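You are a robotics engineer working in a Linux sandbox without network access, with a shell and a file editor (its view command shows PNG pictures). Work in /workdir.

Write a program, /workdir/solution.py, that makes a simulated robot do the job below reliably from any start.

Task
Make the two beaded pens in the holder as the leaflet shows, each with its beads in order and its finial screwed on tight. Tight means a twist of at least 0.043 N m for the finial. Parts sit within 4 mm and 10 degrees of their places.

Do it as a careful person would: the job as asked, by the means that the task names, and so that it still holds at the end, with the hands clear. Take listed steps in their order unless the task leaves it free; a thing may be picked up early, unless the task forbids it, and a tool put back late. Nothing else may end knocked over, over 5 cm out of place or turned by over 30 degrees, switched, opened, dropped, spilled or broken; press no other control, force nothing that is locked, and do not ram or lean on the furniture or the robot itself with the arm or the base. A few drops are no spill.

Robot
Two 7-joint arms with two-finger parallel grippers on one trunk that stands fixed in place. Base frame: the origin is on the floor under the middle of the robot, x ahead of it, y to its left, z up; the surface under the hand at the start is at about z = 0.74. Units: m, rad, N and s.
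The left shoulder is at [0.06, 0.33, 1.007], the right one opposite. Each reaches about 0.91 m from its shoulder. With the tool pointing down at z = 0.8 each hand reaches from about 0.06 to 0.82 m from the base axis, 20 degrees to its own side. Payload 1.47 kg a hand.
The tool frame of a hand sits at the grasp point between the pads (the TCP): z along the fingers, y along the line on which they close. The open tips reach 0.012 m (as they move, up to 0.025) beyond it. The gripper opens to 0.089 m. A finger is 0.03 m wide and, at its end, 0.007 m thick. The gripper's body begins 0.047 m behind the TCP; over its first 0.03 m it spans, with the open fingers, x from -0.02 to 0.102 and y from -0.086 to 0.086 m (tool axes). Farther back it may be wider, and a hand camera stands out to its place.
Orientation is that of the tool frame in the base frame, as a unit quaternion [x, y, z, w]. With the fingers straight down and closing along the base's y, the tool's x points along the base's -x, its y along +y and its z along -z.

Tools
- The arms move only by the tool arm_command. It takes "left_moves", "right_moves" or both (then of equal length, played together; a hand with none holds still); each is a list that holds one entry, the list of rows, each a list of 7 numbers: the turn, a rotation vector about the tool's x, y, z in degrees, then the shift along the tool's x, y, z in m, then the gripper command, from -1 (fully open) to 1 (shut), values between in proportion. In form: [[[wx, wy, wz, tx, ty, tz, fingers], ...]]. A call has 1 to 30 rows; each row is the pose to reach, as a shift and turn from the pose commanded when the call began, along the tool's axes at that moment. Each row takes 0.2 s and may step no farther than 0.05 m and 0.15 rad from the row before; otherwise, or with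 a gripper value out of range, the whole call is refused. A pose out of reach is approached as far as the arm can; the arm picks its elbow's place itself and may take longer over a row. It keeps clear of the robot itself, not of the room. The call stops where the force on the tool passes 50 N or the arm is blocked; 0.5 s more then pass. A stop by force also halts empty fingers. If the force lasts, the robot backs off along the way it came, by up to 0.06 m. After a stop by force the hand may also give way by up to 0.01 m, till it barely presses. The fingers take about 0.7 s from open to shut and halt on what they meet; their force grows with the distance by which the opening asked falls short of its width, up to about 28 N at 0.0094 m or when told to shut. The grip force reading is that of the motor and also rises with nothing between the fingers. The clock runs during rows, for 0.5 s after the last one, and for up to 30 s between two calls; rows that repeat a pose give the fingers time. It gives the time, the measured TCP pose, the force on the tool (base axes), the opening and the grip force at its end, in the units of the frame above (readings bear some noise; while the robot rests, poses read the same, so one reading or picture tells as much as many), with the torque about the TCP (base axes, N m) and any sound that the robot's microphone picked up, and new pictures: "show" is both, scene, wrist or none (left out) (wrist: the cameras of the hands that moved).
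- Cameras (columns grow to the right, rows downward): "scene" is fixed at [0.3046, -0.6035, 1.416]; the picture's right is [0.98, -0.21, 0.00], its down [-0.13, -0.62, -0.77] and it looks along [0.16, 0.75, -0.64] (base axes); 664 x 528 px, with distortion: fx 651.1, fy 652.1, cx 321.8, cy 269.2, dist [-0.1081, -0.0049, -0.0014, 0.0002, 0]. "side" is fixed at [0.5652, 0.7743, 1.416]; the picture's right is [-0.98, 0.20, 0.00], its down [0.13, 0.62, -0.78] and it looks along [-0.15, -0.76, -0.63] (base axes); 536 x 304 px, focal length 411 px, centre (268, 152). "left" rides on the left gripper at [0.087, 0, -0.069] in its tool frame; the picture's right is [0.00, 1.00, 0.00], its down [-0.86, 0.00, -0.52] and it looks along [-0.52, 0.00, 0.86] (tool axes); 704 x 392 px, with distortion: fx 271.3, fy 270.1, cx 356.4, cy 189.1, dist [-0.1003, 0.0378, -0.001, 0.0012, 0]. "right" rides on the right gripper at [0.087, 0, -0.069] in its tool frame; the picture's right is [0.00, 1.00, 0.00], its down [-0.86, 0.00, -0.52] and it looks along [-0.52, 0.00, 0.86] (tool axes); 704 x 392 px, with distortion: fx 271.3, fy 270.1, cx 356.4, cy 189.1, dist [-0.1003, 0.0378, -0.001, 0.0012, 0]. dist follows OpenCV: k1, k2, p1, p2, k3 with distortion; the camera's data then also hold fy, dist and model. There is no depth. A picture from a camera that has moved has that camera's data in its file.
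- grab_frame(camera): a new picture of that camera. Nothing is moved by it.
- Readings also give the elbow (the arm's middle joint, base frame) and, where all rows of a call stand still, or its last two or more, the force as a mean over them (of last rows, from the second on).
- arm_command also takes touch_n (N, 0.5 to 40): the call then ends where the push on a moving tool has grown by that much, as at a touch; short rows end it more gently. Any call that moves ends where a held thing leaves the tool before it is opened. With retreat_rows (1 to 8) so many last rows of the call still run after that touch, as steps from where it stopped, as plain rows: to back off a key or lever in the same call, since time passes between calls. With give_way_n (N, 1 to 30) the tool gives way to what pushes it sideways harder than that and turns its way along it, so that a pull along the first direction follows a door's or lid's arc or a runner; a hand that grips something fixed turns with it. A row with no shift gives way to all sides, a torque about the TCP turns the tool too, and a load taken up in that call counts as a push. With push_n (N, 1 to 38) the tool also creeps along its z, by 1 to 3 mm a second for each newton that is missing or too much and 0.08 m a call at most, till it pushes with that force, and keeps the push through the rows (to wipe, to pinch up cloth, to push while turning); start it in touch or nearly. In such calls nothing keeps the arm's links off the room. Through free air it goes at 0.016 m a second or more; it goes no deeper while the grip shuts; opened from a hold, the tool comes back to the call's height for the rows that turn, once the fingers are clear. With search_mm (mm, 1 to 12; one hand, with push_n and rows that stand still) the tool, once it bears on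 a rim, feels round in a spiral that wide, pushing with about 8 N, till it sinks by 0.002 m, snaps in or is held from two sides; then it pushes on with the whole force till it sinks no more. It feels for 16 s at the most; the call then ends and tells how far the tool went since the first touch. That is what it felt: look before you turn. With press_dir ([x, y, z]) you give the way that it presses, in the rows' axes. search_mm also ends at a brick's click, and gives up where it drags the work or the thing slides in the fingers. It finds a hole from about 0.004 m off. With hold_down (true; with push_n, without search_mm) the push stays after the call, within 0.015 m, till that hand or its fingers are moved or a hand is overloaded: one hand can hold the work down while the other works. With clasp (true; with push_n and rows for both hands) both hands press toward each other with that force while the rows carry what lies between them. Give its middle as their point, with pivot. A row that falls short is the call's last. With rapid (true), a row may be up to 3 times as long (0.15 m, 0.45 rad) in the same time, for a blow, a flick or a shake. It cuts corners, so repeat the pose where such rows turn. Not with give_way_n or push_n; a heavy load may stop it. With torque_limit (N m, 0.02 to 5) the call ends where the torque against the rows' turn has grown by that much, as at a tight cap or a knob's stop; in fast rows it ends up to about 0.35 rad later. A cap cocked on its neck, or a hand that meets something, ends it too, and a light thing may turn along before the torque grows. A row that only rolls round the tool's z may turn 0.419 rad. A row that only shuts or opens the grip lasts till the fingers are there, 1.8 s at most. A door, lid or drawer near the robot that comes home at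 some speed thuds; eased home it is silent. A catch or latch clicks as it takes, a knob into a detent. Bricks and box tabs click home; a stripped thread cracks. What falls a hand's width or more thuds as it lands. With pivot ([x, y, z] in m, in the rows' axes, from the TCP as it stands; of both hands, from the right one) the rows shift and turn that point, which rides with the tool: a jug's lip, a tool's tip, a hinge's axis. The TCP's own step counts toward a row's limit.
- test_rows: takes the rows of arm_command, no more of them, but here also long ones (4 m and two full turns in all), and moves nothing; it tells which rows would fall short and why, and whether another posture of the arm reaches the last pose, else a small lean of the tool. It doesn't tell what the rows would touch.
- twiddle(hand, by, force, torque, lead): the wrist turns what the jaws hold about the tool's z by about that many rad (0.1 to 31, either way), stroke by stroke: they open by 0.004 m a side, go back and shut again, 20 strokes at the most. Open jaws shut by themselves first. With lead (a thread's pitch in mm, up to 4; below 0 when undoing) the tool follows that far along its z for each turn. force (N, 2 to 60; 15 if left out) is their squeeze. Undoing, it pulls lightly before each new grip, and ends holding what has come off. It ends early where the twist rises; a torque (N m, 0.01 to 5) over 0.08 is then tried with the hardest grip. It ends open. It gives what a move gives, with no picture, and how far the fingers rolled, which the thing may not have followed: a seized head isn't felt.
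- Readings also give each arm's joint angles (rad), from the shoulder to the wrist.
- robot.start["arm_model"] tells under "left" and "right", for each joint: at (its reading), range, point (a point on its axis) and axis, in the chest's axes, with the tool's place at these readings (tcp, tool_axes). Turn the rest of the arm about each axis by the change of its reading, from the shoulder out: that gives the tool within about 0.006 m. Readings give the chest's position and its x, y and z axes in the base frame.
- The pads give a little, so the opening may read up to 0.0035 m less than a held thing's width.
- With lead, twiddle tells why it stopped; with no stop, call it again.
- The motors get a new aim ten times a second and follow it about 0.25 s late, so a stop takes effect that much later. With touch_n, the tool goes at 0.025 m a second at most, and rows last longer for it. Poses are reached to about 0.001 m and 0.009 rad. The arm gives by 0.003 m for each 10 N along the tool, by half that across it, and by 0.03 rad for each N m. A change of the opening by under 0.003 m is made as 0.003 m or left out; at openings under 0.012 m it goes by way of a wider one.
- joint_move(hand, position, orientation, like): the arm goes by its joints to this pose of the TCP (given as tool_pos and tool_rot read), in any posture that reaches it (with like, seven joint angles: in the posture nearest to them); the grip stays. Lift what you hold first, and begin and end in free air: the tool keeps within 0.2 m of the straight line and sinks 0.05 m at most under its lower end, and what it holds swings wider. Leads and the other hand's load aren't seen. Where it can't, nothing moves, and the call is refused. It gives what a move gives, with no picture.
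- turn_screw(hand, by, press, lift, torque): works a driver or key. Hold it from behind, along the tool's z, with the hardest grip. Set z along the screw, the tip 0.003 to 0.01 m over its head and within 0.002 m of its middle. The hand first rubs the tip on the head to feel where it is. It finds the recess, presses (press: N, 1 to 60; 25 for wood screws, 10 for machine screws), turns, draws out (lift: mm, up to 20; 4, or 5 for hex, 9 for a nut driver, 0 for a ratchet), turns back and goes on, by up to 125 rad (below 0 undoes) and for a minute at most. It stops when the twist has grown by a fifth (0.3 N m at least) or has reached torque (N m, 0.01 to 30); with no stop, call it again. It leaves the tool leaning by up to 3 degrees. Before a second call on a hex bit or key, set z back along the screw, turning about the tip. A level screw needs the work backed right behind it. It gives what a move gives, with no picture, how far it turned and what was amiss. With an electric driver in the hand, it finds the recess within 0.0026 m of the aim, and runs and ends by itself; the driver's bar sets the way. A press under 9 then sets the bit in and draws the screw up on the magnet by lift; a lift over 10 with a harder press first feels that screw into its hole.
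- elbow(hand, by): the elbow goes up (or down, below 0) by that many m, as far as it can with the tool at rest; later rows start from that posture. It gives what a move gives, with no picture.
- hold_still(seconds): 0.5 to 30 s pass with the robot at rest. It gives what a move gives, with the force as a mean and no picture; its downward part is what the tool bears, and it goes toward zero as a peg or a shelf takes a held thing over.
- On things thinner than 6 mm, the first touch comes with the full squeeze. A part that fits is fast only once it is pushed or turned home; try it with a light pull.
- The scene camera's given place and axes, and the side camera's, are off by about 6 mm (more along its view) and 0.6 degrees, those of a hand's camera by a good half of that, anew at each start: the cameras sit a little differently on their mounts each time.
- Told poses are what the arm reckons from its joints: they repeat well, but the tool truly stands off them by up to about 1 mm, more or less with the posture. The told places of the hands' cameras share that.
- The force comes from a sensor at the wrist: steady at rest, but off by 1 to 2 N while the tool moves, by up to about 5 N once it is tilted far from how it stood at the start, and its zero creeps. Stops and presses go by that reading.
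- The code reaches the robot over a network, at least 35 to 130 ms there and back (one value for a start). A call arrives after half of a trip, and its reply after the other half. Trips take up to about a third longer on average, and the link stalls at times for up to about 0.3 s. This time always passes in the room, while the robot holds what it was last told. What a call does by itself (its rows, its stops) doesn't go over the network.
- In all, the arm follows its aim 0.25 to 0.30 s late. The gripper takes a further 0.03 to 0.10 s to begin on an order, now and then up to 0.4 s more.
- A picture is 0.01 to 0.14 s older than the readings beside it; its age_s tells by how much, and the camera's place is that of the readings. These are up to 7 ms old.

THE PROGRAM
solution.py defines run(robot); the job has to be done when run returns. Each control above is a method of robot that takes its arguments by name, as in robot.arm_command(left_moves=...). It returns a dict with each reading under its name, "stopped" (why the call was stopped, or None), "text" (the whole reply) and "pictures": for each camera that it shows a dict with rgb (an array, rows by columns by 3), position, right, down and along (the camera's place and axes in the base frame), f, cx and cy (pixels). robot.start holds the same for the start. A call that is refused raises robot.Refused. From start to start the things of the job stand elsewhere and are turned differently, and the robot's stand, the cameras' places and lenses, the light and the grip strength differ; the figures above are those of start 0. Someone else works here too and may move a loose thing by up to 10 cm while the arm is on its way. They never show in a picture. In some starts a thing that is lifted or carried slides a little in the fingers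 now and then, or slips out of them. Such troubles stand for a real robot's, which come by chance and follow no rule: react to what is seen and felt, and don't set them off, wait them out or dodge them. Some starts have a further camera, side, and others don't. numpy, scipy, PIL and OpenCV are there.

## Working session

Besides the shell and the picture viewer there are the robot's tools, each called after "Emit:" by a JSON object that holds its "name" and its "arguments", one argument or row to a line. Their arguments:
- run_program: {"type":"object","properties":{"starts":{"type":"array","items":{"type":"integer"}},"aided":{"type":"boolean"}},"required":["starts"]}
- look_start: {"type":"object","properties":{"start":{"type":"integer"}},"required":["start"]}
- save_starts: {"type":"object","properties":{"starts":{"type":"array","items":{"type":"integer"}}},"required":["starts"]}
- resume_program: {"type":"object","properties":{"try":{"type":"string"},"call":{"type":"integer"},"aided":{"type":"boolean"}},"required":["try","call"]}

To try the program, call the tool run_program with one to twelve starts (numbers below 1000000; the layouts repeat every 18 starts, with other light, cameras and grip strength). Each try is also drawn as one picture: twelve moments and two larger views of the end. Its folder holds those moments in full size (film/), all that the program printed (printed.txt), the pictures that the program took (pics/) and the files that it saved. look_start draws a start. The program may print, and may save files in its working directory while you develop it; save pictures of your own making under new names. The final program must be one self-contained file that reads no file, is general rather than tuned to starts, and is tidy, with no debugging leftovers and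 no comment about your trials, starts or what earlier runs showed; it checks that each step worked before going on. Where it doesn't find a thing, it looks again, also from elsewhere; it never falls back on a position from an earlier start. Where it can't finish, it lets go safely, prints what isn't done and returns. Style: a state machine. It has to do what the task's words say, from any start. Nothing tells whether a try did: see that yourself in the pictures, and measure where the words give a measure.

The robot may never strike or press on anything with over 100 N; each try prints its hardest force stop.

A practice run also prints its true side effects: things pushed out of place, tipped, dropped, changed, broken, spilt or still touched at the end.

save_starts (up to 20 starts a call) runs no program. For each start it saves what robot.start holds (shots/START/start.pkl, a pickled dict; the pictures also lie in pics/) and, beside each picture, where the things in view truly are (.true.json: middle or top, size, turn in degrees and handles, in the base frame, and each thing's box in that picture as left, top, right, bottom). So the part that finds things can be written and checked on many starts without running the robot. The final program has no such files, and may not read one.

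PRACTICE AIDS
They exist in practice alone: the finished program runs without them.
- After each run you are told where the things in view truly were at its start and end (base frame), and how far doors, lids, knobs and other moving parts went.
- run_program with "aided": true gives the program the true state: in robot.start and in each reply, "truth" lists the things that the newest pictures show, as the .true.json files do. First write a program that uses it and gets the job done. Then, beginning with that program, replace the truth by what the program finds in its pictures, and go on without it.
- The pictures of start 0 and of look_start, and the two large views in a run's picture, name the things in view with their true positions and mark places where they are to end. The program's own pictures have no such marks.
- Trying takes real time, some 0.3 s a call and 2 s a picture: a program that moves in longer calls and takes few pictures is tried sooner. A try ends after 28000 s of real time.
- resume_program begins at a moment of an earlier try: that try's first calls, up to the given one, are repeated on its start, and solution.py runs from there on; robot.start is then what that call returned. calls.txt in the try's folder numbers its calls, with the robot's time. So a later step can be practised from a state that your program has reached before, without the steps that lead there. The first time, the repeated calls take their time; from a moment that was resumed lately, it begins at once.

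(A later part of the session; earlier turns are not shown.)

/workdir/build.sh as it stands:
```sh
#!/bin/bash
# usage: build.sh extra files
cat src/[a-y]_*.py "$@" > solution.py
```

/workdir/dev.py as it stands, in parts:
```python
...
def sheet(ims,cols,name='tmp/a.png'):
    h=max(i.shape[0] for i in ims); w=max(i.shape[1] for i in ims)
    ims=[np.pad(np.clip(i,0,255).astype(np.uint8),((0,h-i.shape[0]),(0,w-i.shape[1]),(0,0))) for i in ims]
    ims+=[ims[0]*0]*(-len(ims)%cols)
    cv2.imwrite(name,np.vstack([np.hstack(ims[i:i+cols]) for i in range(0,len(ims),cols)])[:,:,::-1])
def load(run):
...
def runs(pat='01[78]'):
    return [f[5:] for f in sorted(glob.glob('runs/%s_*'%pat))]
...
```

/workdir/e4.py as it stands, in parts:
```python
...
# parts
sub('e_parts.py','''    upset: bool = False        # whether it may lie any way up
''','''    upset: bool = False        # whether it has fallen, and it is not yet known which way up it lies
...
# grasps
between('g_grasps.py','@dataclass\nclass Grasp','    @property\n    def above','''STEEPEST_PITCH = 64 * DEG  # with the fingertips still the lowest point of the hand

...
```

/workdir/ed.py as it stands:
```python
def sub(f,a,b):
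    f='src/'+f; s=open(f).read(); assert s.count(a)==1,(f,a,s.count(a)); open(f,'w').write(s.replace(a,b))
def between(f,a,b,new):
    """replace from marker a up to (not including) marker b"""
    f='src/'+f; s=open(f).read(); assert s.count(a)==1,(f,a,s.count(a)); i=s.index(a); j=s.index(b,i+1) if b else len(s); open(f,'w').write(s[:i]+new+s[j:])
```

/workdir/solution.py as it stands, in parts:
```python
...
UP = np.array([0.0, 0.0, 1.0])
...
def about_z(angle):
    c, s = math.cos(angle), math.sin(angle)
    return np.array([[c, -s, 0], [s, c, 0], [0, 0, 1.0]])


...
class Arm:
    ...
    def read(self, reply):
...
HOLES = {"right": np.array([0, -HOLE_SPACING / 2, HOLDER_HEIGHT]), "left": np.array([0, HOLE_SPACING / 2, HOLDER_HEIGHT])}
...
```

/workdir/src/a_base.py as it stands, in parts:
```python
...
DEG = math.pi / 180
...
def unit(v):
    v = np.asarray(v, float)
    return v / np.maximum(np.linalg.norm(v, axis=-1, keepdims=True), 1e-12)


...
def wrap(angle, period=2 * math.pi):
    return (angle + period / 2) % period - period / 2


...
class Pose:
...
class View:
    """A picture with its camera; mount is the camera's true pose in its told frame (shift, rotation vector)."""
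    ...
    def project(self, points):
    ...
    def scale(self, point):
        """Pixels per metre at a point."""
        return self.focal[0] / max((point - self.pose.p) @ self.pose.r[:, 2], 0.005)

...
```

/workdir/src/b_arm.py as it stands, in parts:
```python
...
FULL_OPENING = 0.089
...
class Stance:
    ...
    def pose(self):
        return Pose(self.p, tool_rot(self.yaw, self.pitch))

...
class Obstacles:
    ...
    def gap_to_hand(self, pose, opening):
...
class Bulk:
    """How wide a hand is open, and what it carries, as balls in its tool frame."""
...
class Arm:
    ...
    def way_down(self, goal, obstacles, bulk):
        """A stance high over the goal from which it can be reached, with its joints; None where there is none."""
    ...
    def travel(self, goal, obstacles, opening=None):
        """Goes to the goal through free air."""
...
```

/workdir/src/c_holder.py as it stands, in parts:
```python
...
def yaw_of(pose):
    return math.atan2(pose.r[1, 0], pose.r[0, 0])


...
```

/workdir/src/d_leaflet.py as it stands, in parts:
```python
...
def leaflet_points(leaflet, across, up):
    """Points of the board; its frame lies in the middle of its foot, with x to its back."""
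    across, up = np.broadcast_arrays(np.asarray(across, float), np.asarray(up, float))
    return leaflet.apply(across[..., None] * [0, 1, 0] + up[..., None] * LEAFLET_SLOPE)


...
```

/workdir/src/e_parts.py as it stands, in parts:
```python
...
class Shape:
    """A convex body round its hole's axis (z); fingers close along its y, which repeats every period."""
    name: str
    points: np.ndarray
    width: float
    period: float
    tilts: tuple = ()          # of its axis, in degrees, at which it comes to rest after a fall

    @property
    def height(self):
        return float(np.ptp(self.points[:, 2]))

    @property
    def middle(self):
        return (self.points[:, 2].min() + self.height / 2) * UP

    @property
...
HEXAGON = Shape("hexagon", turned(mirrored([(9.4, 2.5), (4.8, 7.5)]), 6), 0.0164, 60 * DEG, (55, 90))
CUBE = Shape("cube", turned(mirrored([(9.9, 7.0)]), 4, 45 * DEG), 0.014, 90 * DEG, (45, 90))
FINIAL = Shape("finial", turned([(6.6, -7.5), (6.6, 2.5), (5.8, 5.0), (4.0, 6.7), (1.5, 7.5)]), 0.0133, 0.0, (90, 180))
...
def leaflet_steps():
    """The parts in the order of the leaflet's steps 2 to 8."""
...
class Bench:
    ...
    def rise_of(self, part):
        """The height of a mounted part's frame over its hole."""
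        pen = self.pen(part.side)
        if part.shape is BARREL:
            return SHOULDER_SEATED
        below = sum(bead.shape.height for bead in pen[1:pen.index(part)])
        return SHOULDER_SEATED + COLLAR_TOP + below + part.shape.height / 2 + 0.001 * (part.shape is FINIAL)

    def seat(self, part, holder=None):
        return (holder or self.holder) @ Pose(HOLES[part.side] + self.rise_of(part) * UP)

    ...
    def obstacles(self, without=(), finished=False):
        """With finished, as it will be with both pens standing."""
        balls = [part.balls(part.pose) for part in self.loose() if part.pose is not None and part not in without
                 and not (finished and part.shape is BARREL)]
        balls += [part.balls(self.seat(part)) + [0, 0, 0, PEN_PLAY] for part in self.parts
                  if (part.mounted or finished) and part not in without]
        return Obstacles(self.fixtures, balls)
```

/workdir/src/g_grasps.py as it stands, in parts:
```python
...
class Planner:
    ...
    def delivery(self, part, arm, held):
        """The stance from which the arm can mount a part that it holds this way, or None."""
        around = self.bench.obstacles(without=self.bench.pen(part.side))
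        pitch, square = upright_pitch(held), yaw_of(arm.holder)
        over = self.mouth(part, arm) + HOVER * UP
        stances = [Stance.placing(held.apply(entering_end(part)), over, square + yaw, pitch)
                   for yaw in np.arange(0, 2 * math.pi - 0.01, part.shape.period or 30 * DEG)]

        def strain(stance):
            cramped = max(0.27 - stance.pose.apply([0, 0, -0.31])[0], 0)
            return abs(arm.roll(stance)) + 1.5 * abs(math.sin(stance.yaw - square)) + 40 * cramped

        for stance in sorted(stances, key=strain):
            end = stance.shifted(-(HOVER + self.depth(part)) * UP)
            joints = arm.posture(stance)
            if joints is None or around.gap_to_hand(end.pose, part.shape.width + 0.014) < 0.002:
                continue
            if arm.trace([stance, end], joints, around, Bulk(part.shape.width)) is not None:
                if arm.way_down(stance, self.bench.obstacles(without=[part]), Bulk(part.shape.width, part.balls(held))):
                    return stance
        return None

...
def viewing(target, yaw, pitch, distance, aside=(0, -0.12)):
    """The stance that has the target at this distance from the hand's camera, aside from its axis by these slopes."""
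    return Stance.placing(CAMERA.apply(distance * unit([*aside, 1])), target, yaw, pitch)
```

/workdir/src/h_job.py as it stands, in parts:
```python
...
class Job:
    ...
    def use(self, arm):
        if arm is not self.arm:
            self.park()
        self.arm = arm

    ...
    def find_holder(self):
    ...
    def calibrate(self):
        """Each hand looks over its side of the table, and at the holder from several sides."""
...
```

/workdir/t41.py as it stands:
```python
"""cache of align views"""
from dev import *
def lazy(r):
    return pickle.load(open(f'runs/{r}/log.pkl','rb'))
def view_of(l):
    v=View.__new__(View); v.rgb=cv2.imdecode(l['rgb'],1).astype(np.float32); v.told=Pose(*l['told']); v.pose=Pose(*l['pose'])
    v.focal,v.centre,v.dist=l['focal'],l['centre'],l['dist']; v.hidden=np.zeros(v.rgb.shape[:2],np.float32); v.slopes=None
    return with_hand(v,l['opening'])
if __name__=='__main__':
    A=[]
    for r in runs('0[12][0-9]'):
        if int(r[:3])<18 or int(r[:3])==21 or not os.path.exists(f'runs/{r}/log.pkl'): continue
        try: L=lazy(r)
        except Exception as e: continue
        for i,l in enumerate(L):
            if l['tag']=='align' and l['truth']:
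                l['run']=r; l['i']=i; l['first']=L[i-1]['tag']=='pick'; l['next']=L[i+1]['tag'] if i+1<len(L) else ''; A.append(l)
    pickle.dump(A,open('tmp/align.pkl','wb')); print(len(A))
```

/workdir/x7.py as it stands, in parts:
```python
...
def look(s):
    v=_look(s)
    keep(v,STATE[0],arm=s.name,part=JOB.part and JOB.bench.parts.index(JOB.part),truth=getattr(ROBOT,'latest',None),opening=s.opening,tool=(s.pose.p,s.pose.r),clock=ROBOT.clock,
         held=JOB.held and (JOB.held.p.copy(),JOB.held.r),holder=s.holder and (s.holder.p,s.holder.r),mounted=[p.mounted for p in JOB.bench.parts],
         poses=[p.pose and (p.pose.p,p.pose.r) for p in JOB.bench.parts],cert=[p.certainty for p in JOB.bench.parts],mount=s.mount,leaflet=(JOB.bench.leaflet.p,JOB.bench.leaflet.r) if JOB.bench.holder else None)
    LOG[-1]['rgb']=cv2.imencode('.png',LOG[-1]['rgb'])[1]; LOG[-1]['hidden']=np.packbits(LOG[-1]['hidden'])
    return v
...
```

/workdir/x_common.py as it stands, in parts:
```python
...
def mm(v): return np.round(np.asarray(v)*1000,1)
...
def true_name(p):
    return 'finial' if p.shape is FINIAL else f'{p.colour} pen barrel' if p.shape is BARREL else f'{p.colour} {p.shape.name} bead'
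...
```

View /workdir/tmp/a.png

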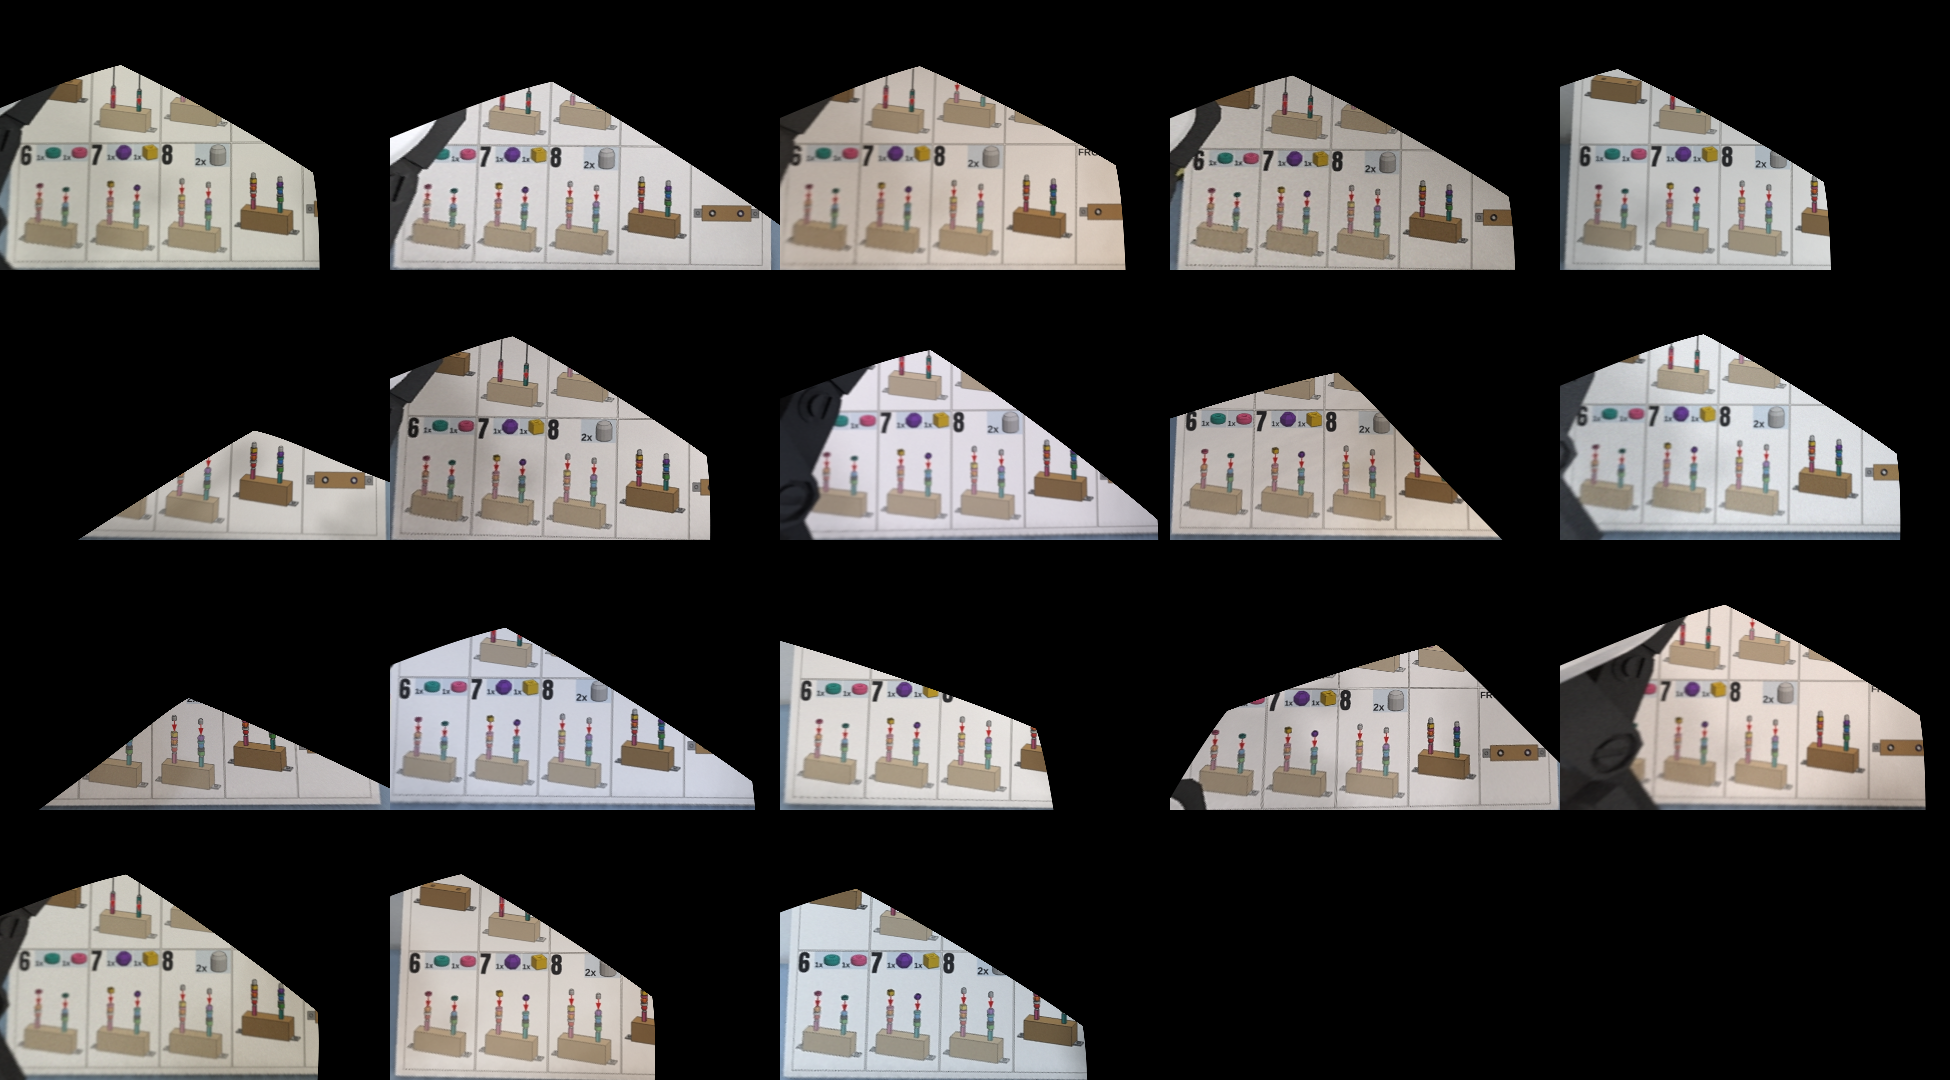

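```bash
cd /workdir; cat > t51.py <<'E'
from t41 import *
res=[]
for r in runs('02[689]'):
    L=lazy(r); lf=Pose(*L[-1]['leaflet'])
    for l in L:
        if l['tag'] not in('calibrate','locate','pick'): continue
        v=View.__new__(View); v.pose=Pose(*l['pose']); v.focal,v.centre,v.dist=l['focal'],l['centre'],l['dist']
        for k,(a,u) in enumerate(((-0.165,0.06),(-0.08,0.085))):
            p=leaflet_points(lf,a,u); px=v.project(p); d=(p-v.pose.p)@v.pose.r[:,2]
            if d>0.05 and 60<px[0]<644 and 40<px[1]<250: res.append((k,v.scale(p)*abs(unit(p-v.pose.p)@lf.r@[0.891,0,-0.453])**0.5,l,lf,a,u))
    res=sorted([x for x in res if x[0]==0],key=lambda x:-x[1])[:2]+sorted([x for x in res if x[0]==1],key=lambda x:-x[1])[:2]
ims=[]
for k,s,l,lf,a,u in res:
    v=view_of(l); print(s); grid=leaflet_points(lf,a+np.linspace(0.04,-0.04,480)[None,:],u+np.linspace(0.04,-0.04,480)[:,None])
    ims.append(cv2.remap(v.rgb,v.project(grid).astype(np.float32),None,cv2.INTER_CUBIC))
sheet(ims,4)
E
python t51.py; ls runs | head -12; ls tmp/*.png | head -30
```

```text
3140.903641211718
2378.176493585703
2123.788027887746
2084.7442630595315
002_start0
003_start0
004_start0
005_start0
006_start0
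007_start0
008_start0
009_start0
010_start0
011_start0
012_start0
013_start0
tmp/a.png
tmp/b.png
tmp/beads.png
tmp/beads2.png
tmp/fin.png
tmp/fin2.png
tmp/holder.png
tmp/holder2.png
tmp/leaf1.png
tmp/leaf2.png
tmp/leaf3.png
tmp/m0.png
tmp/m1.png
tmp/m2.png
tmp/pen.png
tmp/pen2.png
```

View /workdir/tmp/a.png

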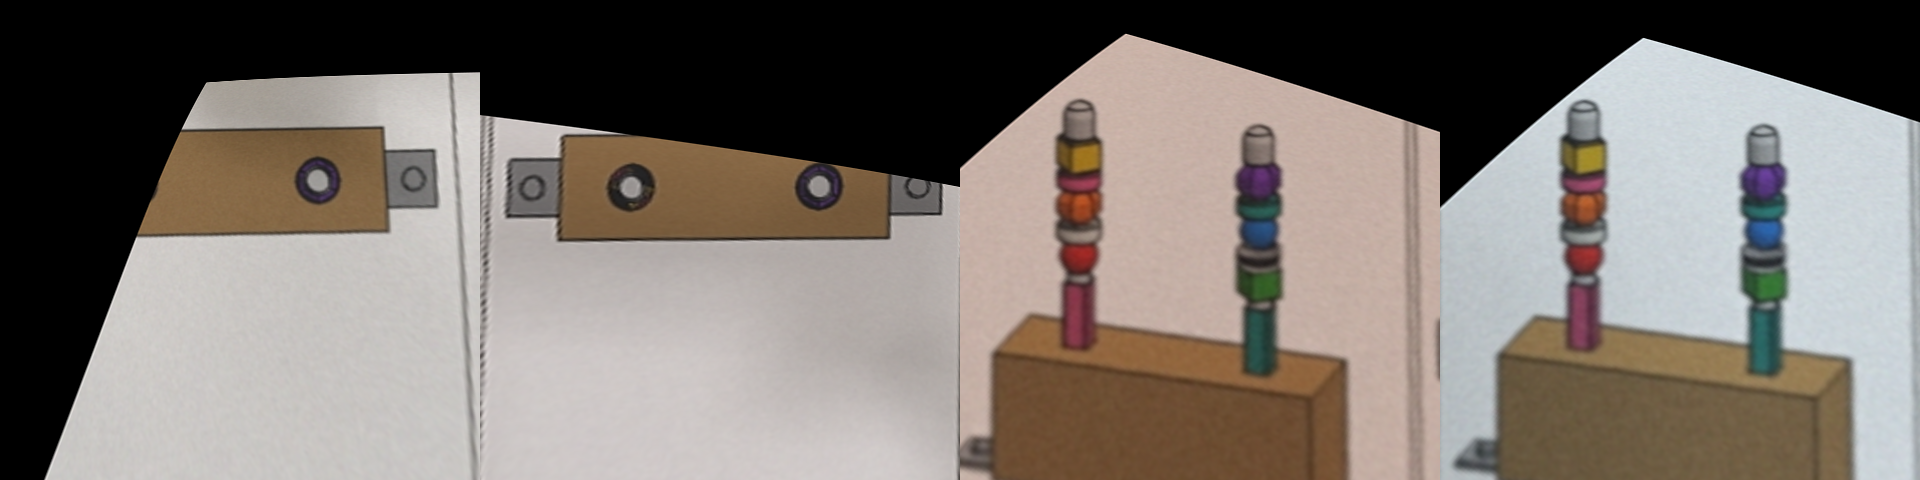

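```bash
cd /workdir; python - <<'E'
import cv2
for n in ('leaf1','leaf2','leaf3'): print(n,cv2.imread(f'tmp/{n}.png').shape)
E
ls -la tmp/leaf*.png; for r in runs/00[2-5]_start0; do echo $r; ls $r/pics | grep png | tr '\n' ' ' | cut -c1-400; echo; done; python - <<'E'
import json,glob
f=sorted(glob.glob('/workdir/shots/0/pics/*scene*.true.json'))[0]; d=json.load(open(f)); print(json.dumps(d)[:900])
E
```

```text
leaf1 (392, 704, 3)
leaf2 (392, 704, 3)
leaf3 (392, 704, 3)
-rw-r--r-- 1 agent agent 408746 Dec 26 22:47 tmp/leaf1.png
-rw-r--r-- 1 agent agent 408807 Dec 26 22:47 tmp/leaf2.png
-rw-r--r-- 1 agent agent 401028 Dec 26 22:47 tmp/leaf3.png
runs/002_start0
000_left.png 000_right.png 000_scene.png 000_side.png 002_right.png 004_right.png 007_right.png 009_right.png 013_right.png 015_right.png 019_right.png 021_right.png 024_right.png 027_right.png 030_right.png 033_right.png 

runs/003_start0
000_left.png 000_right.png 000_scene.png 000_side.png 005_right.png 007_right.png 010_right.png 012_right.png 014_right.png 017_right.png 019_right.png 022_right.png 059_right.png 061_right.png 064_right.png 066_right.png 075_left.png 078_left.png 080_left.png 083_left.png 085_left.png 087_left.png 090_left.png 092_left.png 

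runs/004_start0
000_left.png 000_right.png 000_scene.png 000_side.png 

runs/005_start0
000_left.png 000_right.png 000_scene.png 000_side.png 004_right.png 007_right.png 009_right.png 011_right.png 013_right.png 015_right.png 017_right.png 020_right.png 022_right.png 024_right.png 026_right.png 028_right.png 030_right.png 033_right.png 035_right.png 037_right.png 039_right.png 041_right.png 043_right.png 046_right.png 048_right.png 050_right.png 052_right.png 054_right.png 057_right.

{"time_s": 0.0, "things": [{"name": "pink pen barrel", "centre": [0.42, 0.194, 0.745], "size": [0.011, 0.011, 0.147], "yaw": -129.0, "tilt": 90, "foot_top_z": [0.74, 0.751], "box": [265, 252, 311, 305]}, {"name": "red round bead", "centre": [0.463, 0.089, 0.747], "size": [0.015, 0.016, 0.014], "yaw": 17.0, "tilt": 0, "foot_top_z": [0.74, 0.754], "box": [324, 311, 335, 323]}, {"name": "white disc bead", "centre": [0.617, -0.054, 0.744], "size": [0.018, 0.019, 0.008], "yaw": 9.0, "tilt": 0, "foot_top_z": [0.74, 0.748], "box": [452, 366, 467, 379]}, {"name": "orange hexagon bead", "centre": [0.476, 0.327, 0.747], "size": [0.016, 0.019, 0.015], "yaw": -93.0, "tilt": 0, "foot_top_z": [0.74, 0.755], "box": [303, 220, 314, 230]}, {"name": "pink disc bead", "centre": [0.424, -0.124, 0.744], "size": [0.018, 0.019, 0.008], "yaw": 143.0, "tilt": 0, "foot_top_z": [0.74, 0.748], "box": [327, 430, 342
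```

View /workdir/tmp/leaf3.png

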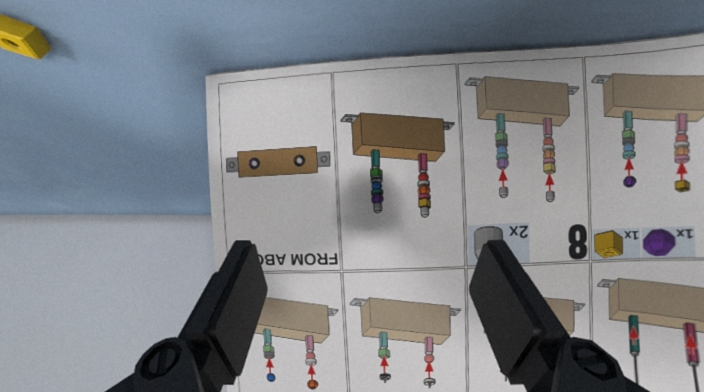

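```bash
cd /workdir; cat > x11.py <<'E'

def main(J):
    s=J.find_holder(); J.calibrate(); b=J.bench; lf=b.leaflet
    normal=lf.r@np.array([-0.891,0,0.453]); yaw=yaw_of(lf)
    for name,a,u in (('above',-0.165,0.06),('final',-0.082,0.085),('s8',0.0,0.075),('s7',0.082,0.095),('s6',0.165,0.08),('s3',0.0,0.23),('s4',-0.082,0.23),('s5',-0.165,0.23)):
        p=leaflet_points(lf,a,u); done=False
        for arm in (J.arm,J.arms[0] if J.arm is J.arms[1] else J.arms[1]):
          for d in (0.125,0.14,0.16,0.19):
            for y,pitch in ((0,-63),(0,-50),(0,-40),(0,-75),(180,63),(180,75),(180,50),(180,85)):
                st=viewing(p,yaw+y*DEG,pitch*DEG,d,(0,-0.45))
                if b.obstacles().gap_to_hand(st.pose,FULL_OPENING)>0.002 and arm.way_down(st,b.obstacles(),Bulk(FULL_OPENING)):
                    try:
                        J.use(arm); arm.travel(st,b.obstacles(),FULL_OPENING); arm.look(); print(name,d,y,pitch); done=True; break
                    except Trouble as t: print(t)
            if done: break
          if done: break
E
./build.sh x_common.py x7.py x11.py; python -c "import solution"; python - <<'E'
import cv2
im=cv2.imread('/workdir/start0/pics/000_scene.png'); cv2.imwrite('/workdir/tmp/b.png',cv2.resize(im[230:430,300:520],None,fx=4,fy=4,interpolation=cv2.INTER_CUBIC))
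E
python -c "
import json;d=json.load(open('/workdir/start0/pics/000_scene.json'));print(list(d))
import glob
d=json.load(open(sorted(glob.glob('/workdir/shots/0/pics/*scene*.true.json'))[0]));print(list(d),[(t['name'],t['size']) for t in d['things']], set(k for t in d['things'] for k in t))"
```

```text
['position', 'right', 'down', 'along', 'f', 'cx', 'cy', 'fy', 'dist', 'model', 'age_s']
['time_s', 'things'] [('pink pen barrel', [0.011, 0.011, 0.147]), ('red round bead', [0.015, 0.016, 0.014]), ('white disc bead', [0.018, 0.019, 0.008]), ('orange hexagon bead', [0.016, 0.019, 0.015]), ('pink disc bead', [0.018, 0.019, 0.008]), ('yellow cube bead', [0.02, 0.02, 0.014]), ('teal pen barrel', [0.011, 0.011, 0.147]), ('green cube bead', [0.02, 0.02, 0.014]), ('black disc bead', [0.018, 0.019, 0.008]), ('blue round bead', [0.015, 0.016, 0.014]), ('teal disc bead', [0.018, 0.019, 0.008]), ('purple hexagon bead', [0.016, 0.019, 0.015]), ('finial', [0.013, 0.013, 0.015]), ('finial', [0.013, 0.013, 0.015]), ('leaflet', [0.42, 0.193, 0.265])] {'tilt', 'yaw', 'name', 'size', 'box', 'foot_top_z', 'centre'}
```

Emit:
{"name": "run_program", "arguments": {
  "starts": [95],
  "aided": true
}}

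```text
start 95: the program ran to its end; ended at 148 s after 68 calls; force stops 0; side effects: none; picture: runs/030_start95/film.png
truly, at the start (base frame, m): pink pen barrel middle [0.522, 0.252, 0.745], turned -86.0 degrees; red round bead middle [0.621, 0.246, 0.747], turned 6.0 degrees; white disc bead middle [0.558, 0.083, 0.744], turned 96.0 degrees; orange hexagon bead middle [0.448, 0.047, 0.747], turned 120.0 degrees; pink disc bead middle [0.569, -0.155, 0.744], turned 77.0 degrees; yellow cube bead middle [0.643, -0.225, 0.747], turned 115.0 degrees; teal pen barrel middle [0.504, -0.198, 0.745], turned 88.0 degrees; green cube bead middle [0.687, -0.001, 0.747], turned 146.0 degrees; black disc bead middle [0.423, -0.01, 0.744], turned -20.0 degrees; blue round bead middle [0.662, 0.374, 0.747], turned 127.0 degrees; teal disc bead middle [0.425, -0.129, 0.744], turned -83.0 degrees; purple hexagon bead middle [0.598, -0.057, 0.747], turned -32.0 degrees; finial middle [0.617, 0.382, 0.748], turned -94.0 degrees; finial middle [0.604, 0.203, 0.748], turned 129.0 degrees
truly, at the end (base frame, m): pink pen barrel middle [0.522, 0.252, 0.745], turned -86.0 degrees; red round bead middle [0.621, 0.246, 0.747], turned 6.0 degrees; white disc bead middle [0.558, 0.083, 0.744], turned 96.0 degrees; orange hexagon bead middle [0.448, 0.047, 0.747], turned 120.0 degrees; pink disc bead middle [0.569, -0.155, 0.744], turned 77.0 degrees; yellow cube bead middle [0.643, -0.225, 0.747], turned 115.0 degrees; teal pen barrel middle [0.504, -0.198, 0.745], turned 88.0 degrees; green cube bead middle [0.687, -0.001, 0.747], turned 146.0 degrees; black disc bead middle [0.423, -0.01, 0.744], turned -20.0 degrees; blue round bead middle [0.662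, 0.374, 0.747], turned 127.0 degrees; teal disc bead middle [0.425, -0.129, 0.744], turned -83.0 degrees; purple hexagon bead middle [0.598, -0.057, 0.747], turned -32.0 degrees; finial middle [0.617, 0.382, 0.748], turned -94.0 degrees; finial middle [0.604, 0.203, 0.748], turned 129.0 degrees; leaflet middle [0.842, 0.071, 0.873], turned -84.0 degrees
weak finialL 0.35|above 0.125 0 -63|final 0.125 0 -50|s8 0.14 0 -40|s7 0.16 0 -40|s6 0.125 0 -75|s3 0.125 0 -63|s4 0.125 0 -63|s5 0.125 180 63
```

View /workdir/tmp/b.png

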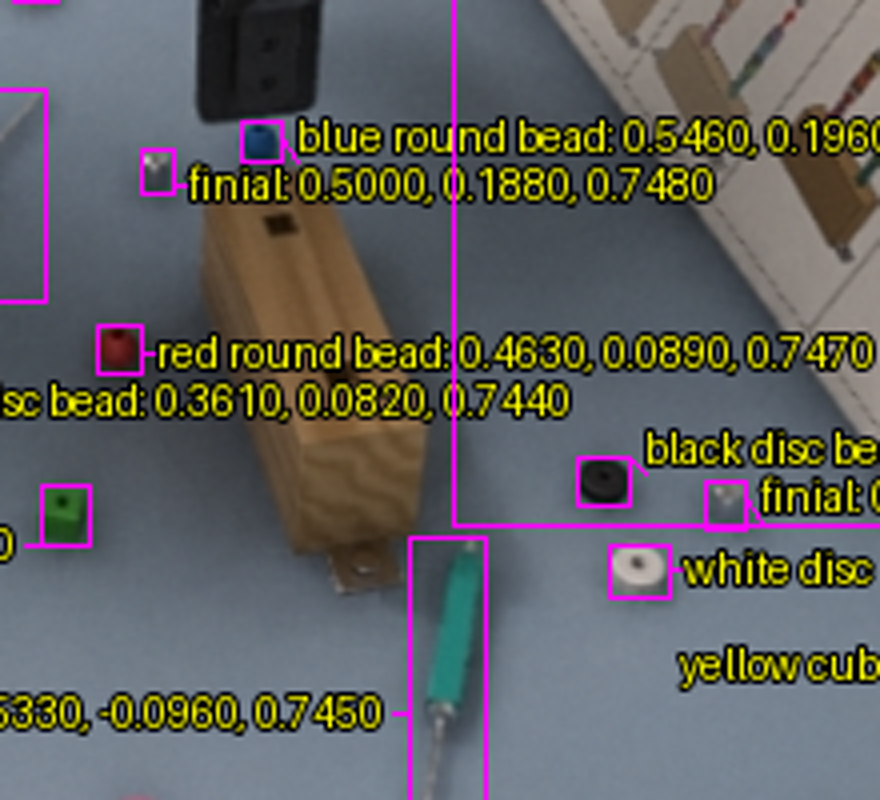

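```bash
cd /workdir; cat > t52.py <<'E'
from t41 import *
L=lazy('030_start95')[-8:]; ims=[]
for l,(a,u,h) in zip(L,((-0.165,0.06,0.04),(-0.082,0.085,0.03),(0.0,0.075,0.04),(0.082,0.095,0.048),(0.165,0.08,0.04),(0.0,0.24,0.048),(-0.082,0.24,0.048),(-0.165,0.24,0.048))):
    v=view_of(l); lf=Pose(*l['leaflet']); grid=leaflet_points(lf,a+np.linspace(h,-h,640)[None,:],u+np.linspace(h,-h,640)[:,None])
    ims.append(cv2.remap(v.rgb,v.project(grid).astype(np.float32),None,cv2.INTER_CUBIC)*1.15)
sheet([ims[i] for i in (0,1,3,5,7,6)],3)
E
python t52.py
```

```text
(no output)
```

View /workdir/tmp/a.png

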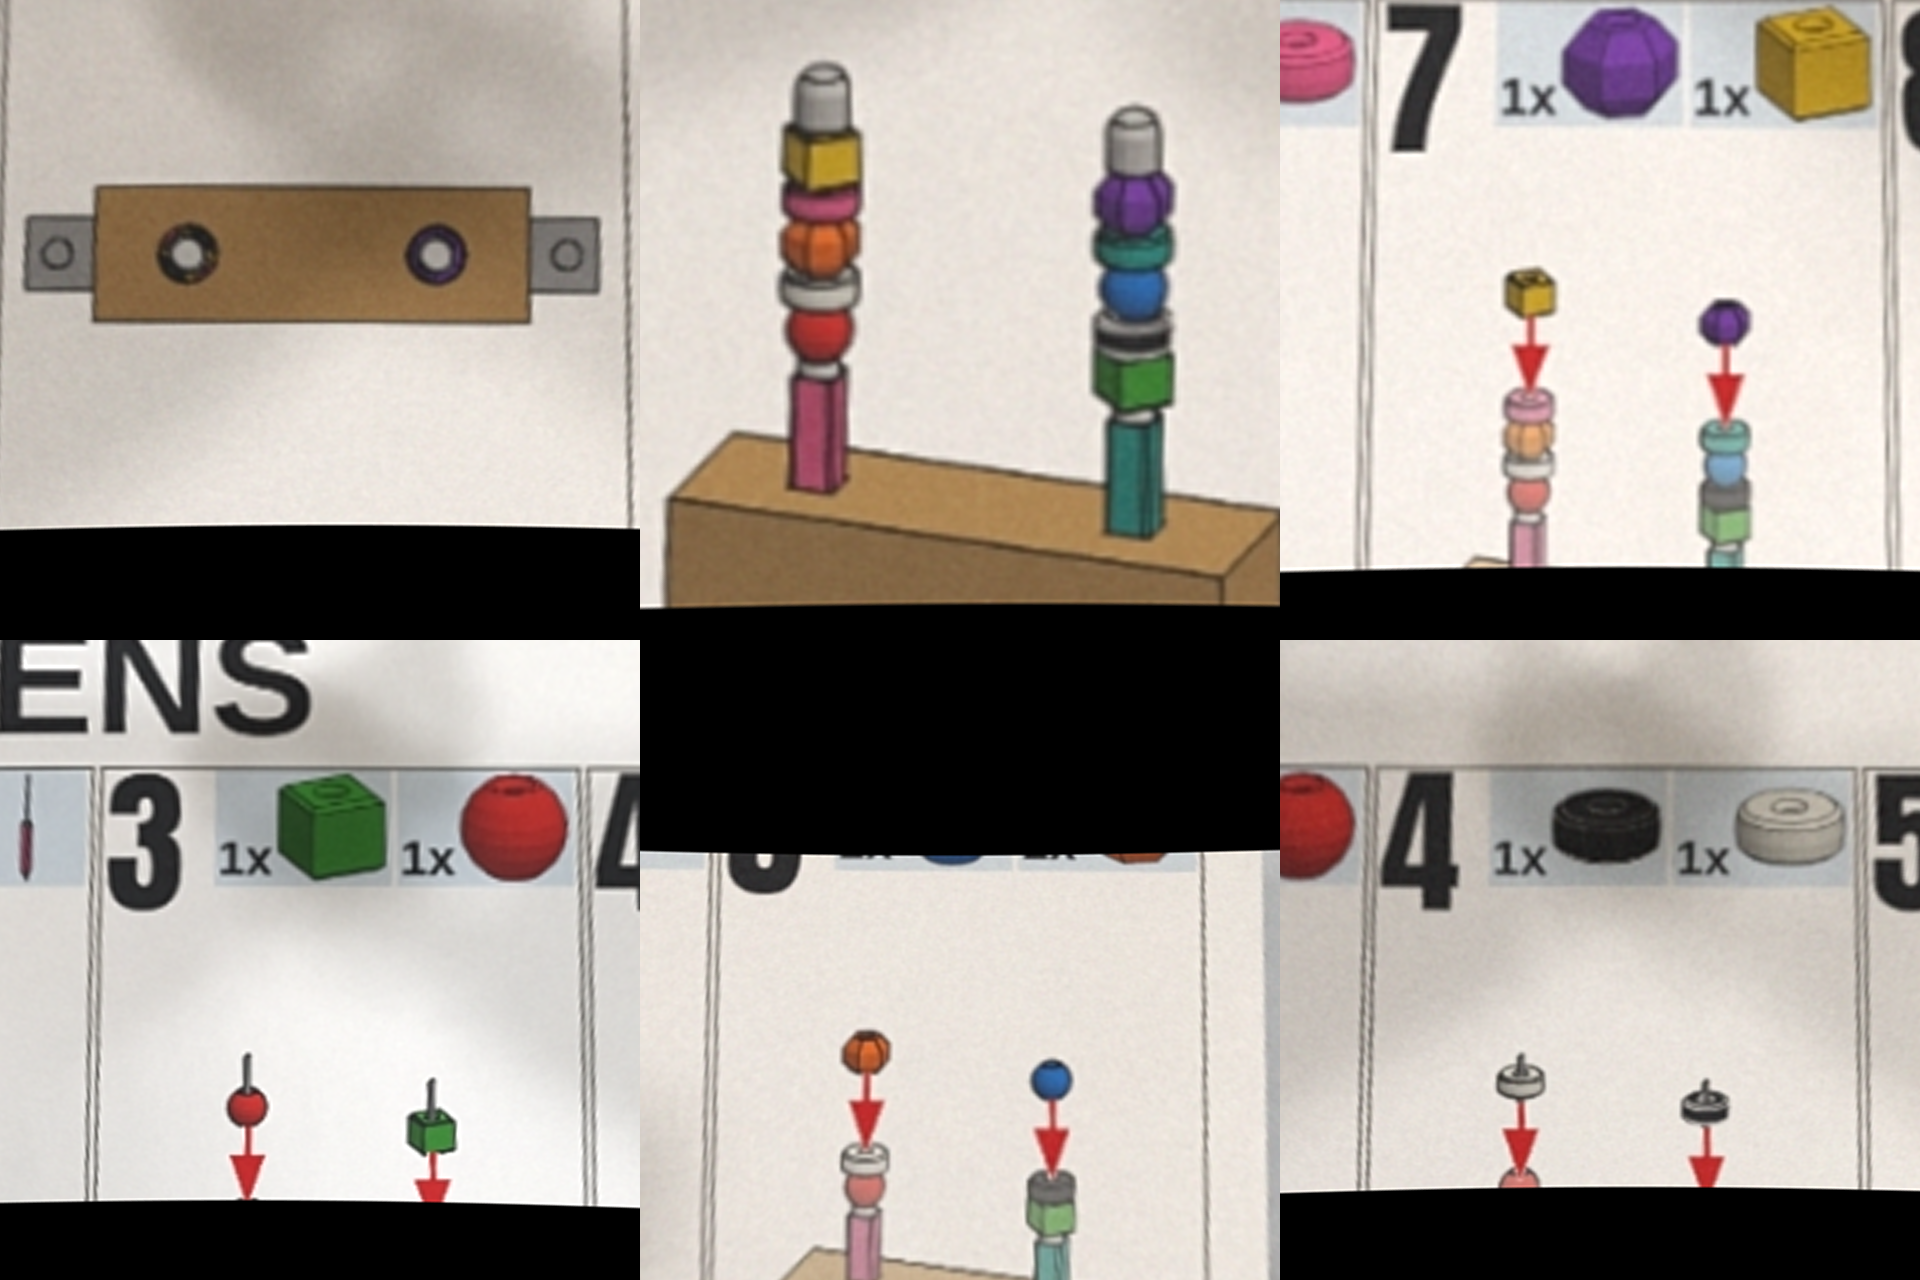

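```bash
cd /workdir; cat > t53.py <<'E'
from t41 import *
NOM=float(sys.argv[2]) if len(sys.argv)>2 else 45
names={'left':['pink pen barrel','orange hexagon bead','yellow cube bead'],'right':['teal pen barrel','green cube bead','purple hexagon bead']}
def err(t):
    n=t['name']; return int(round(wrap(t['yaw']-(0 if 'pen' in n else 30 if 'hex' in n else NOM),60 if 'hex' in n else 90)))
for r in runs(sys.argv[1]):
    L=lazy(r); P=leaflet_steps(); out=r[4:]
    for side in names:
        rows=[]
        for l in L:
            if l['part'] is None or P[l['part']].side!=side or l['tag'] not in('verify','start_finial','align'): continue
            if l['tag']=='align' and l['part']<12: continue
            T={t['name']:t for t in l['truth'] if t['centre'][2]>0.8 and t['centre'][2]<0.9}
            rows.append((l['tag'][0],[err(T[n]) if n in T else None for n in names[side]]))
        out+=' |'+side[0].upper()
        for k in range(3):
            s=[(t,v[k]) for t,v in rows if v[k] is not None]; seq=[s[0]]+[b for a,b in zip(s,s[1:]) if abs(b[1]-a[1])>=2] if s else []
            out+=' '+'>'.join('%s%d'%(t if i else '',v) for i,(t,v) in enumerate(seq))+'=%d'%s[-1][1] if s else ' -'
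    print(out)
E
python t53.py '02[89]'
```

```text
start77 |L -2>v-4=-4 -1>s-7=-8 1>s-9=-10 |R 1>v-3=-3 1>s3>v0=0 1>s3>s-1>v-3=-3
start78 |L 0>v-2=-2 0>v-2=-2 0=0 |R 0>s-2>v-4=-4 0>s-2>v-4=-4 0>s-3=-4
start79 |L 0=-2 -1>s-10>v-12=-12 0>s-9>v-11=-11 |R 1>v-3=-3 0>v-3=-3 -2>s5>v3=3
start80 |L 0>s-4=-4 0>s-4=-4 0>s-4=-3 |R 1>s-4=-4 0>s-4=-5 0>s-4=-4
start81 |L 0>v-3=-3 0>v-3=-3 -1=-2 |R 0>v-2=-2 1>s-2=-3 0>s-5=-5
start82 |L 0=0 0=0 - |R 0=0 0=0 -
start83 |L 0>s-3>v-4=-4 0>s2=1 0>s3=3 |R 1>s-2=-3 0>s-6=-7 0>s-5>v-9=-9
start84 |L 0>s-3=-3 0>v-1=-1 0>v-1=-1 |R 0>s-2>v-4=-4 0>v-2=-2 0>s-4>v-6=-6
start85 |L 0>v-2=-2 -1>v-3=-3 0=0 |R 1>v-3=-3 0>v-4=-4 0>s-2>v-4=-4
start86 |L 0>v-3=-3 0>s-3>v-7=-7 3>s0>v-4=-4 |R 0>s-3=-4 1>s-2=-3 0>s-2=-3
start87 |L 0=-2 0>v-4=-4 -1>v-4=-4 |R 0>s-3=-2 0>s-6=-6 0>s-6=-6
start88 |L 1>s-3=-4 0>s-4>v-7=-7 0>s-4>v-6=-6 |R 0=-2 0>v-3=-3 0>s-2=-2
start100 |L 0>v-2=-2 0>s11>v8=8 0>s14>v12=12 |R 0>v-3=-3 0>v-4=-4 0>v-3=-3
start82 |L 0>v-3=-3 0>v-3=-3 0=-2 |R 0>v-3=-3 0>v-2=-2 0>v-2=-2
start89 |L 0>v-2=-2 0>v-2=-2 0>s-3>v-4=-4 |R -1>s-3=-3 0>s-2=-3 0>s-3=-3
start90 |L 0>s-2>v-4=-4 0>s3>v2=2 0>s4=3 |R 1>s-3=-3 0>s-4=-4 -1>s-3=-3
start91 |L 0=-1 -1=-3 1>s-1=-2 |R 0>v-3=-3 0>s-2>v-6=-6 0>s-2>v-5=-5
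start92 |L -1>s-2>v-3=-3 0>s-4>v-7=-7 0>s-4>v-7=-7 |R 1>s-4=-4 0>s-4=-4 0>s-3=-3
start93 |L 0>v-3=-3 0>v-5=-5 -1>v-5=-5 |R 0>v-3=-3 0>s4>v1=1 1>s6=6
start94 |L 1>v-3=-3 1>v-2=-2 0>v-4=-4 |R 0>s-3>v-4=-4 0>s-4=-4 0>s-3>v-4=-4
start95 |L 0>s-4=-3 0>s-4=-4 0>s-4=-2 |R 1>s-3=-3 0>s-5=-4 0>s-4=-4
start96 |L 0>v-3=-3 0>v-4=-4 0=-1 |R -1>v-3=-3 0>s-1>v-2=-2 0>s-2=-3
start97 |L 0>v-3=-3 0>s-3>v-6=-6 0>s-3>v-7=-7 |R 0>v-3=-3 -1>s-4>v-7=-7 0>s-4>v-7=-7
start98 |L 0>s-2>v-4=-4 0>v-3=-3 0=-1 |R 1>s-4=-4 0>s-5=-5 0>s-4=-5
```

```bash
cd /workdir; cat > t54.py <<'E'
from t41 import *
for r,k in (('028_start77',13),('028_start79',13),('029_start100',13),('029_start93',12),('028_start79',12),('028_start83',12),('029_start90',13),('029_start95',13)):
    L=lazy(r); side='left' if k==13 else 'right'; P=[p for p in leaflet_steps() if p.side==side][:-1]; print(r,side)
    first=None
    for l in L:
        if l['part']==k and l['tag'] in('align','start_finial','verify'):
            T={t['name']:t for t in l['truth']}; y=[T[true_name(p)]['yaw'] if true_name(p) in T else np.nan for p in P]
            first=np.array(y) if first is None else np.where(np.isnan(first),y,first); top=T.get(true_name(P[-1]))
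            print('  ',l['tag'][:5],wrap(np.array(y)-first,360),top and (mm(top['centre']-l['tool'][0]),top['tilt']),l['arm'],round(l['clock'],1))
E
python t54.py; grep -A12 "# start_finial chrome finial (left" runs/029_start100/out.txt | cut -c1-120
```

```text
028_start77 left
   align [0. 0. 0. 0. 0. 0.] (array([ -2.6,  -2. , -60.2]), 1) left 683.6
   start [ -1.  -6.  -5.  -7.  -7. -10.] (array([  0.9,   0.3, -41.1]), 2) left 689.0
   start [  0.  -6.  -5.  -7.  -7. -10.] (array([  0.2,   0.4, -40.9]), 2) left 690.5
   verif [ -4.  -9.  -6.  -8.  -8. -11.] (array([  0.4,   0.5, -59.7]), 0) left 845.1
028_start79 left
   align [0. 0. 0. 0. 0. 0.] (array([ -0.6,  -0.9, -59.7]), 1) right 692.6
   start [-1.  1. -9. -9. -9. -9.] (array([ -0.7,   0.2, -40.4]), 1) right 698.5
   start [-1.  1. -9. -9. -9. -9.] (array([ -0.1,   0.4, -40.8]), 1) right 700.2
   verif [ -2.  -1. -11. -11. -11. -11.] (array([ -0.3,   0.3, -61.4]), 0) right 874.5
029_start100 left
   align [0. 0. 0. 0. 0. 0.] (array([ -1.9,   1.1, -59.4]), 1) right 664.7
   start [ 0.  1. 10. 12. 13. 14.] (array([ -0.6,  -1.8, -41.4]), 2) right 670.4
   start [ 0.  1. 10. 12. 13. 14.] (array([ -0.3,  -1.4, -40.8]), 2) right 671.8
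   verif [-2. -2.  7.  9. 11. 12.] (array([  1.9,  -1.1, -62.5]), 0) right 842.2
029_start93 right
   align [0. 0. 0. 0. 0. 0.] (array([ -1.8,  -2.5, -60.9]), 1) left 502.6
   start [-1.  3.  4.  3.  4.  5.] (array([ -0.4,  -0.2, -41.6]), 1) left 507.8
   start [-1.  2.  3.  3.  3.  5.] (array([  0.1,  -0.3, -41.1]), 1) left 509.2
   verif [-3.  0.  1.  1.  2.  5.] (array([ -0.4,   0.1, -62.8]), 0) left 665.8
028_start79 right
   align [0. 0. 0. 0. 0. 0.] (array([  2.5,  -1.3, -61.2]), 1) right 494.6
   start [ 0.  1.  0. -5.  0.  7.] (array([  0.3,  -0.6, -41.6]), 2) right 500.6
   start [ 0.  1.  1. -5.  0.  8.] (array([ -0.1,  -0.3, -40.5]), 2) right 502.2
   verif [-3. -3. -3. -8. -3.  5.] (array([ -0.5,   2.6, -62.4]), 0) right 674.8
028_start83 right
   align [0. 0. 0. 0. 0. 0.] (array([ -0.9,  -1. , -60.5]), 0) right 508.8
   start [-2. -6. -6. -5. -6. -5.] (array([  0.5,   0.8, -40.4]), 1) right 514.1
   start [-2. -6. -6. -5. -6. -5.] (array([ -0.4,   0.9, -40.6]), 1) right 515.6
   verif [-3. -7. -8. -8. -9. -9.] (array([ -0.7,   2. , -61.7]), 0) right 680.2
029_start90 left
   align [0. 0. 0. 0. 0. 0.] (array([ -1.4,   1.2, -59.6]), 0) left 672.8
   start [-2.  3.  4.  3.  4.  4.] (array([  1. ,   0.4, -40.4]), 1) left 678.0
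   start [-1.  3.  5.  4.  4.  4.] (array([  1. ,   0.4, -40.4]), 1) left 679.5
   verif [-4.  1.  3.  2.  3.  3.] (array([  2. ,   0.8, -61.2]), 0) left 837.2
029_start95 left
   align [0. 0. 0. 0. 0. 0.] (array([ -0.5,  -1.3, -60. ]), 0) left 671.9
   start [-4. -4. -4. -4. -3. -4.] (array([ -0.4,  -0.3, -40.1]), 0) left 677.4
   start [-3. -4. -3. -3. -3. -3.] (array([ -0.6,  -0.4, -40.2]), 0) left 678.9
   verif [-3. -4. -3. -4. -3. -2.] (array([  0.2,  -0.9, -58.8]), 0) left 835.7
# start_finial chrome finial (left pen) right 665 pic 79 call 306
#  move [-0.4  0.4  3.3] [-0.5  0.2  0.2] [-0.01 -0.06  0.  ] True 3.5
#  move [0.1 0.5 0.7] [-0.5  0.3  1.2] [-0.02 -0.07  0.  ] False 3.5
#  move [ 0.3 -0.2  0. ] [-1.5  1.3 -0.4] [ 0.09 -0.05 -0.01] True 3.5
#  move [ 0.   0.4 14.4] [-0.5  0.4 -0.3] [ 0.   -0.05  0.  ] True 3.5
#  move [-0.1 -0.1  4.1] [-1.3  0.8  1.1] [0.01 0.   0.  ] True 3.5
#  move [ 0.2 -0.4  1.2] [-0.8  0.9  2.9] [-0.02 -0.05  0.  ] True 3.5
# tighten chrome finial (left pen) right 674 pic 81 call 314
#  twist 15.2 False None 20.7 [0.01 0.05 0.  ]
#  twist 29.2 False None 20.7 [0.01 0.08 0.  ]
#  twist 39.4 True the twist at the wrist rose to the torque asked for 19.6 [ 0.04  0.08 -0.01]
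#  twist 39.5 True the twist at the wrist rose to the torque asked for 20.1 [0.05 0.09 0.01]
# verify chrome finial (left pen) right 842 pic 81 call 321
```

```bash
cd /workdir; python - <<'E'
from ed import *
sub('e_parts.py','''    tilts: tuple = ()          # of its axis, in degrees, at which it comes to rest after a fall
''','''    tilts: tuple = ()          # of its axis, in degrees, at which it comes to rest after a fall
    seated_yaw: float = 0.0    # against the holder; the leaflet shows the beads with a corner to the front
''')
sub('e_parts.py','0.014, 90 * DEG, (45, 90))','0.014, 90 * DEG, (45, 90), 45 * DEG)')
sub('e_parts.py','Pose(HOLES[part.side] + self.rise_of(part) * UP)','Pose(HOLES[part.side] + self.rise_of(part) * UP, about_z(part.shape.seated_yaw))')
sub('g_grasps.py','over, square + yaw, pitch)','over, square + part.shape.seated_yaw + yaw, pitch)')
E
./build.sh; python -m pyflakes solution.py 2>&1 | head; python - <<'E'
import ast,re
s=open('/workdir/solution.py').read(); t=ast.parse(s)
names=set()
for n in ast.walk(t):
    if isinstance(n,(ast.FunctionDef,ast.ClassDef)): names.add(n.name)
    if isinstance(n,ast.Name) and isinstance(n.ctx,ast.Store): names.add(n.id)
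    if isinstance(n,ast.Attribute) and isinstance(n.ctx,ast.Store): names.add(n.attr)
    if isinstance(n,ast.arg): names.add(n.arg)
    if isinstance(n,ast.alias): names.add(n.asname or n.name)
print([n for n in sorted(names) if len(re.findall(r'\b%s\b'%re.escape(n),s))<2])
print(max(map(len,s.split('\n'))), sum(len(l)>130 for l in s.split('\n')), len(s.split('\n')))
E
grep -n "fit_holder\|\.torque\|\.reply\|holder_edges" solution.py | cut -c1-150
```

```text
python3.13: No module named pyflakes
['ROD_RADIUS', '__matmul__', '__str__', 'align', 'calibrate', 'choose', 'finish', 'insert', 'inspect', 'locate', 'minimize', 'on_level', 'pick', 'recover', 'search', 'set_aside', 'start_finial', 'tighten', 'verify']
152 20 2020
362:        self.reply = reply
366:        self.torque = np.array(reply[name + "_wrist_torque"], float)
660:def holder_edges(view, holder, reach, holes):
671:def fit_holder(views, holder, mount=None, holes=tuple(HOLES), reaches=(14, 10, 6, 4, 3, 2)):
689:        edges = [edge for view in views for edge in holder_edges(view, pose, reach, holes)]
1736:        self.rolled += arm.reply["fingers rolled"]
1775:            arm.holder, arm.mount, share = fit_holder(close, find_holder(close)[0], np.zeros(6))
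```

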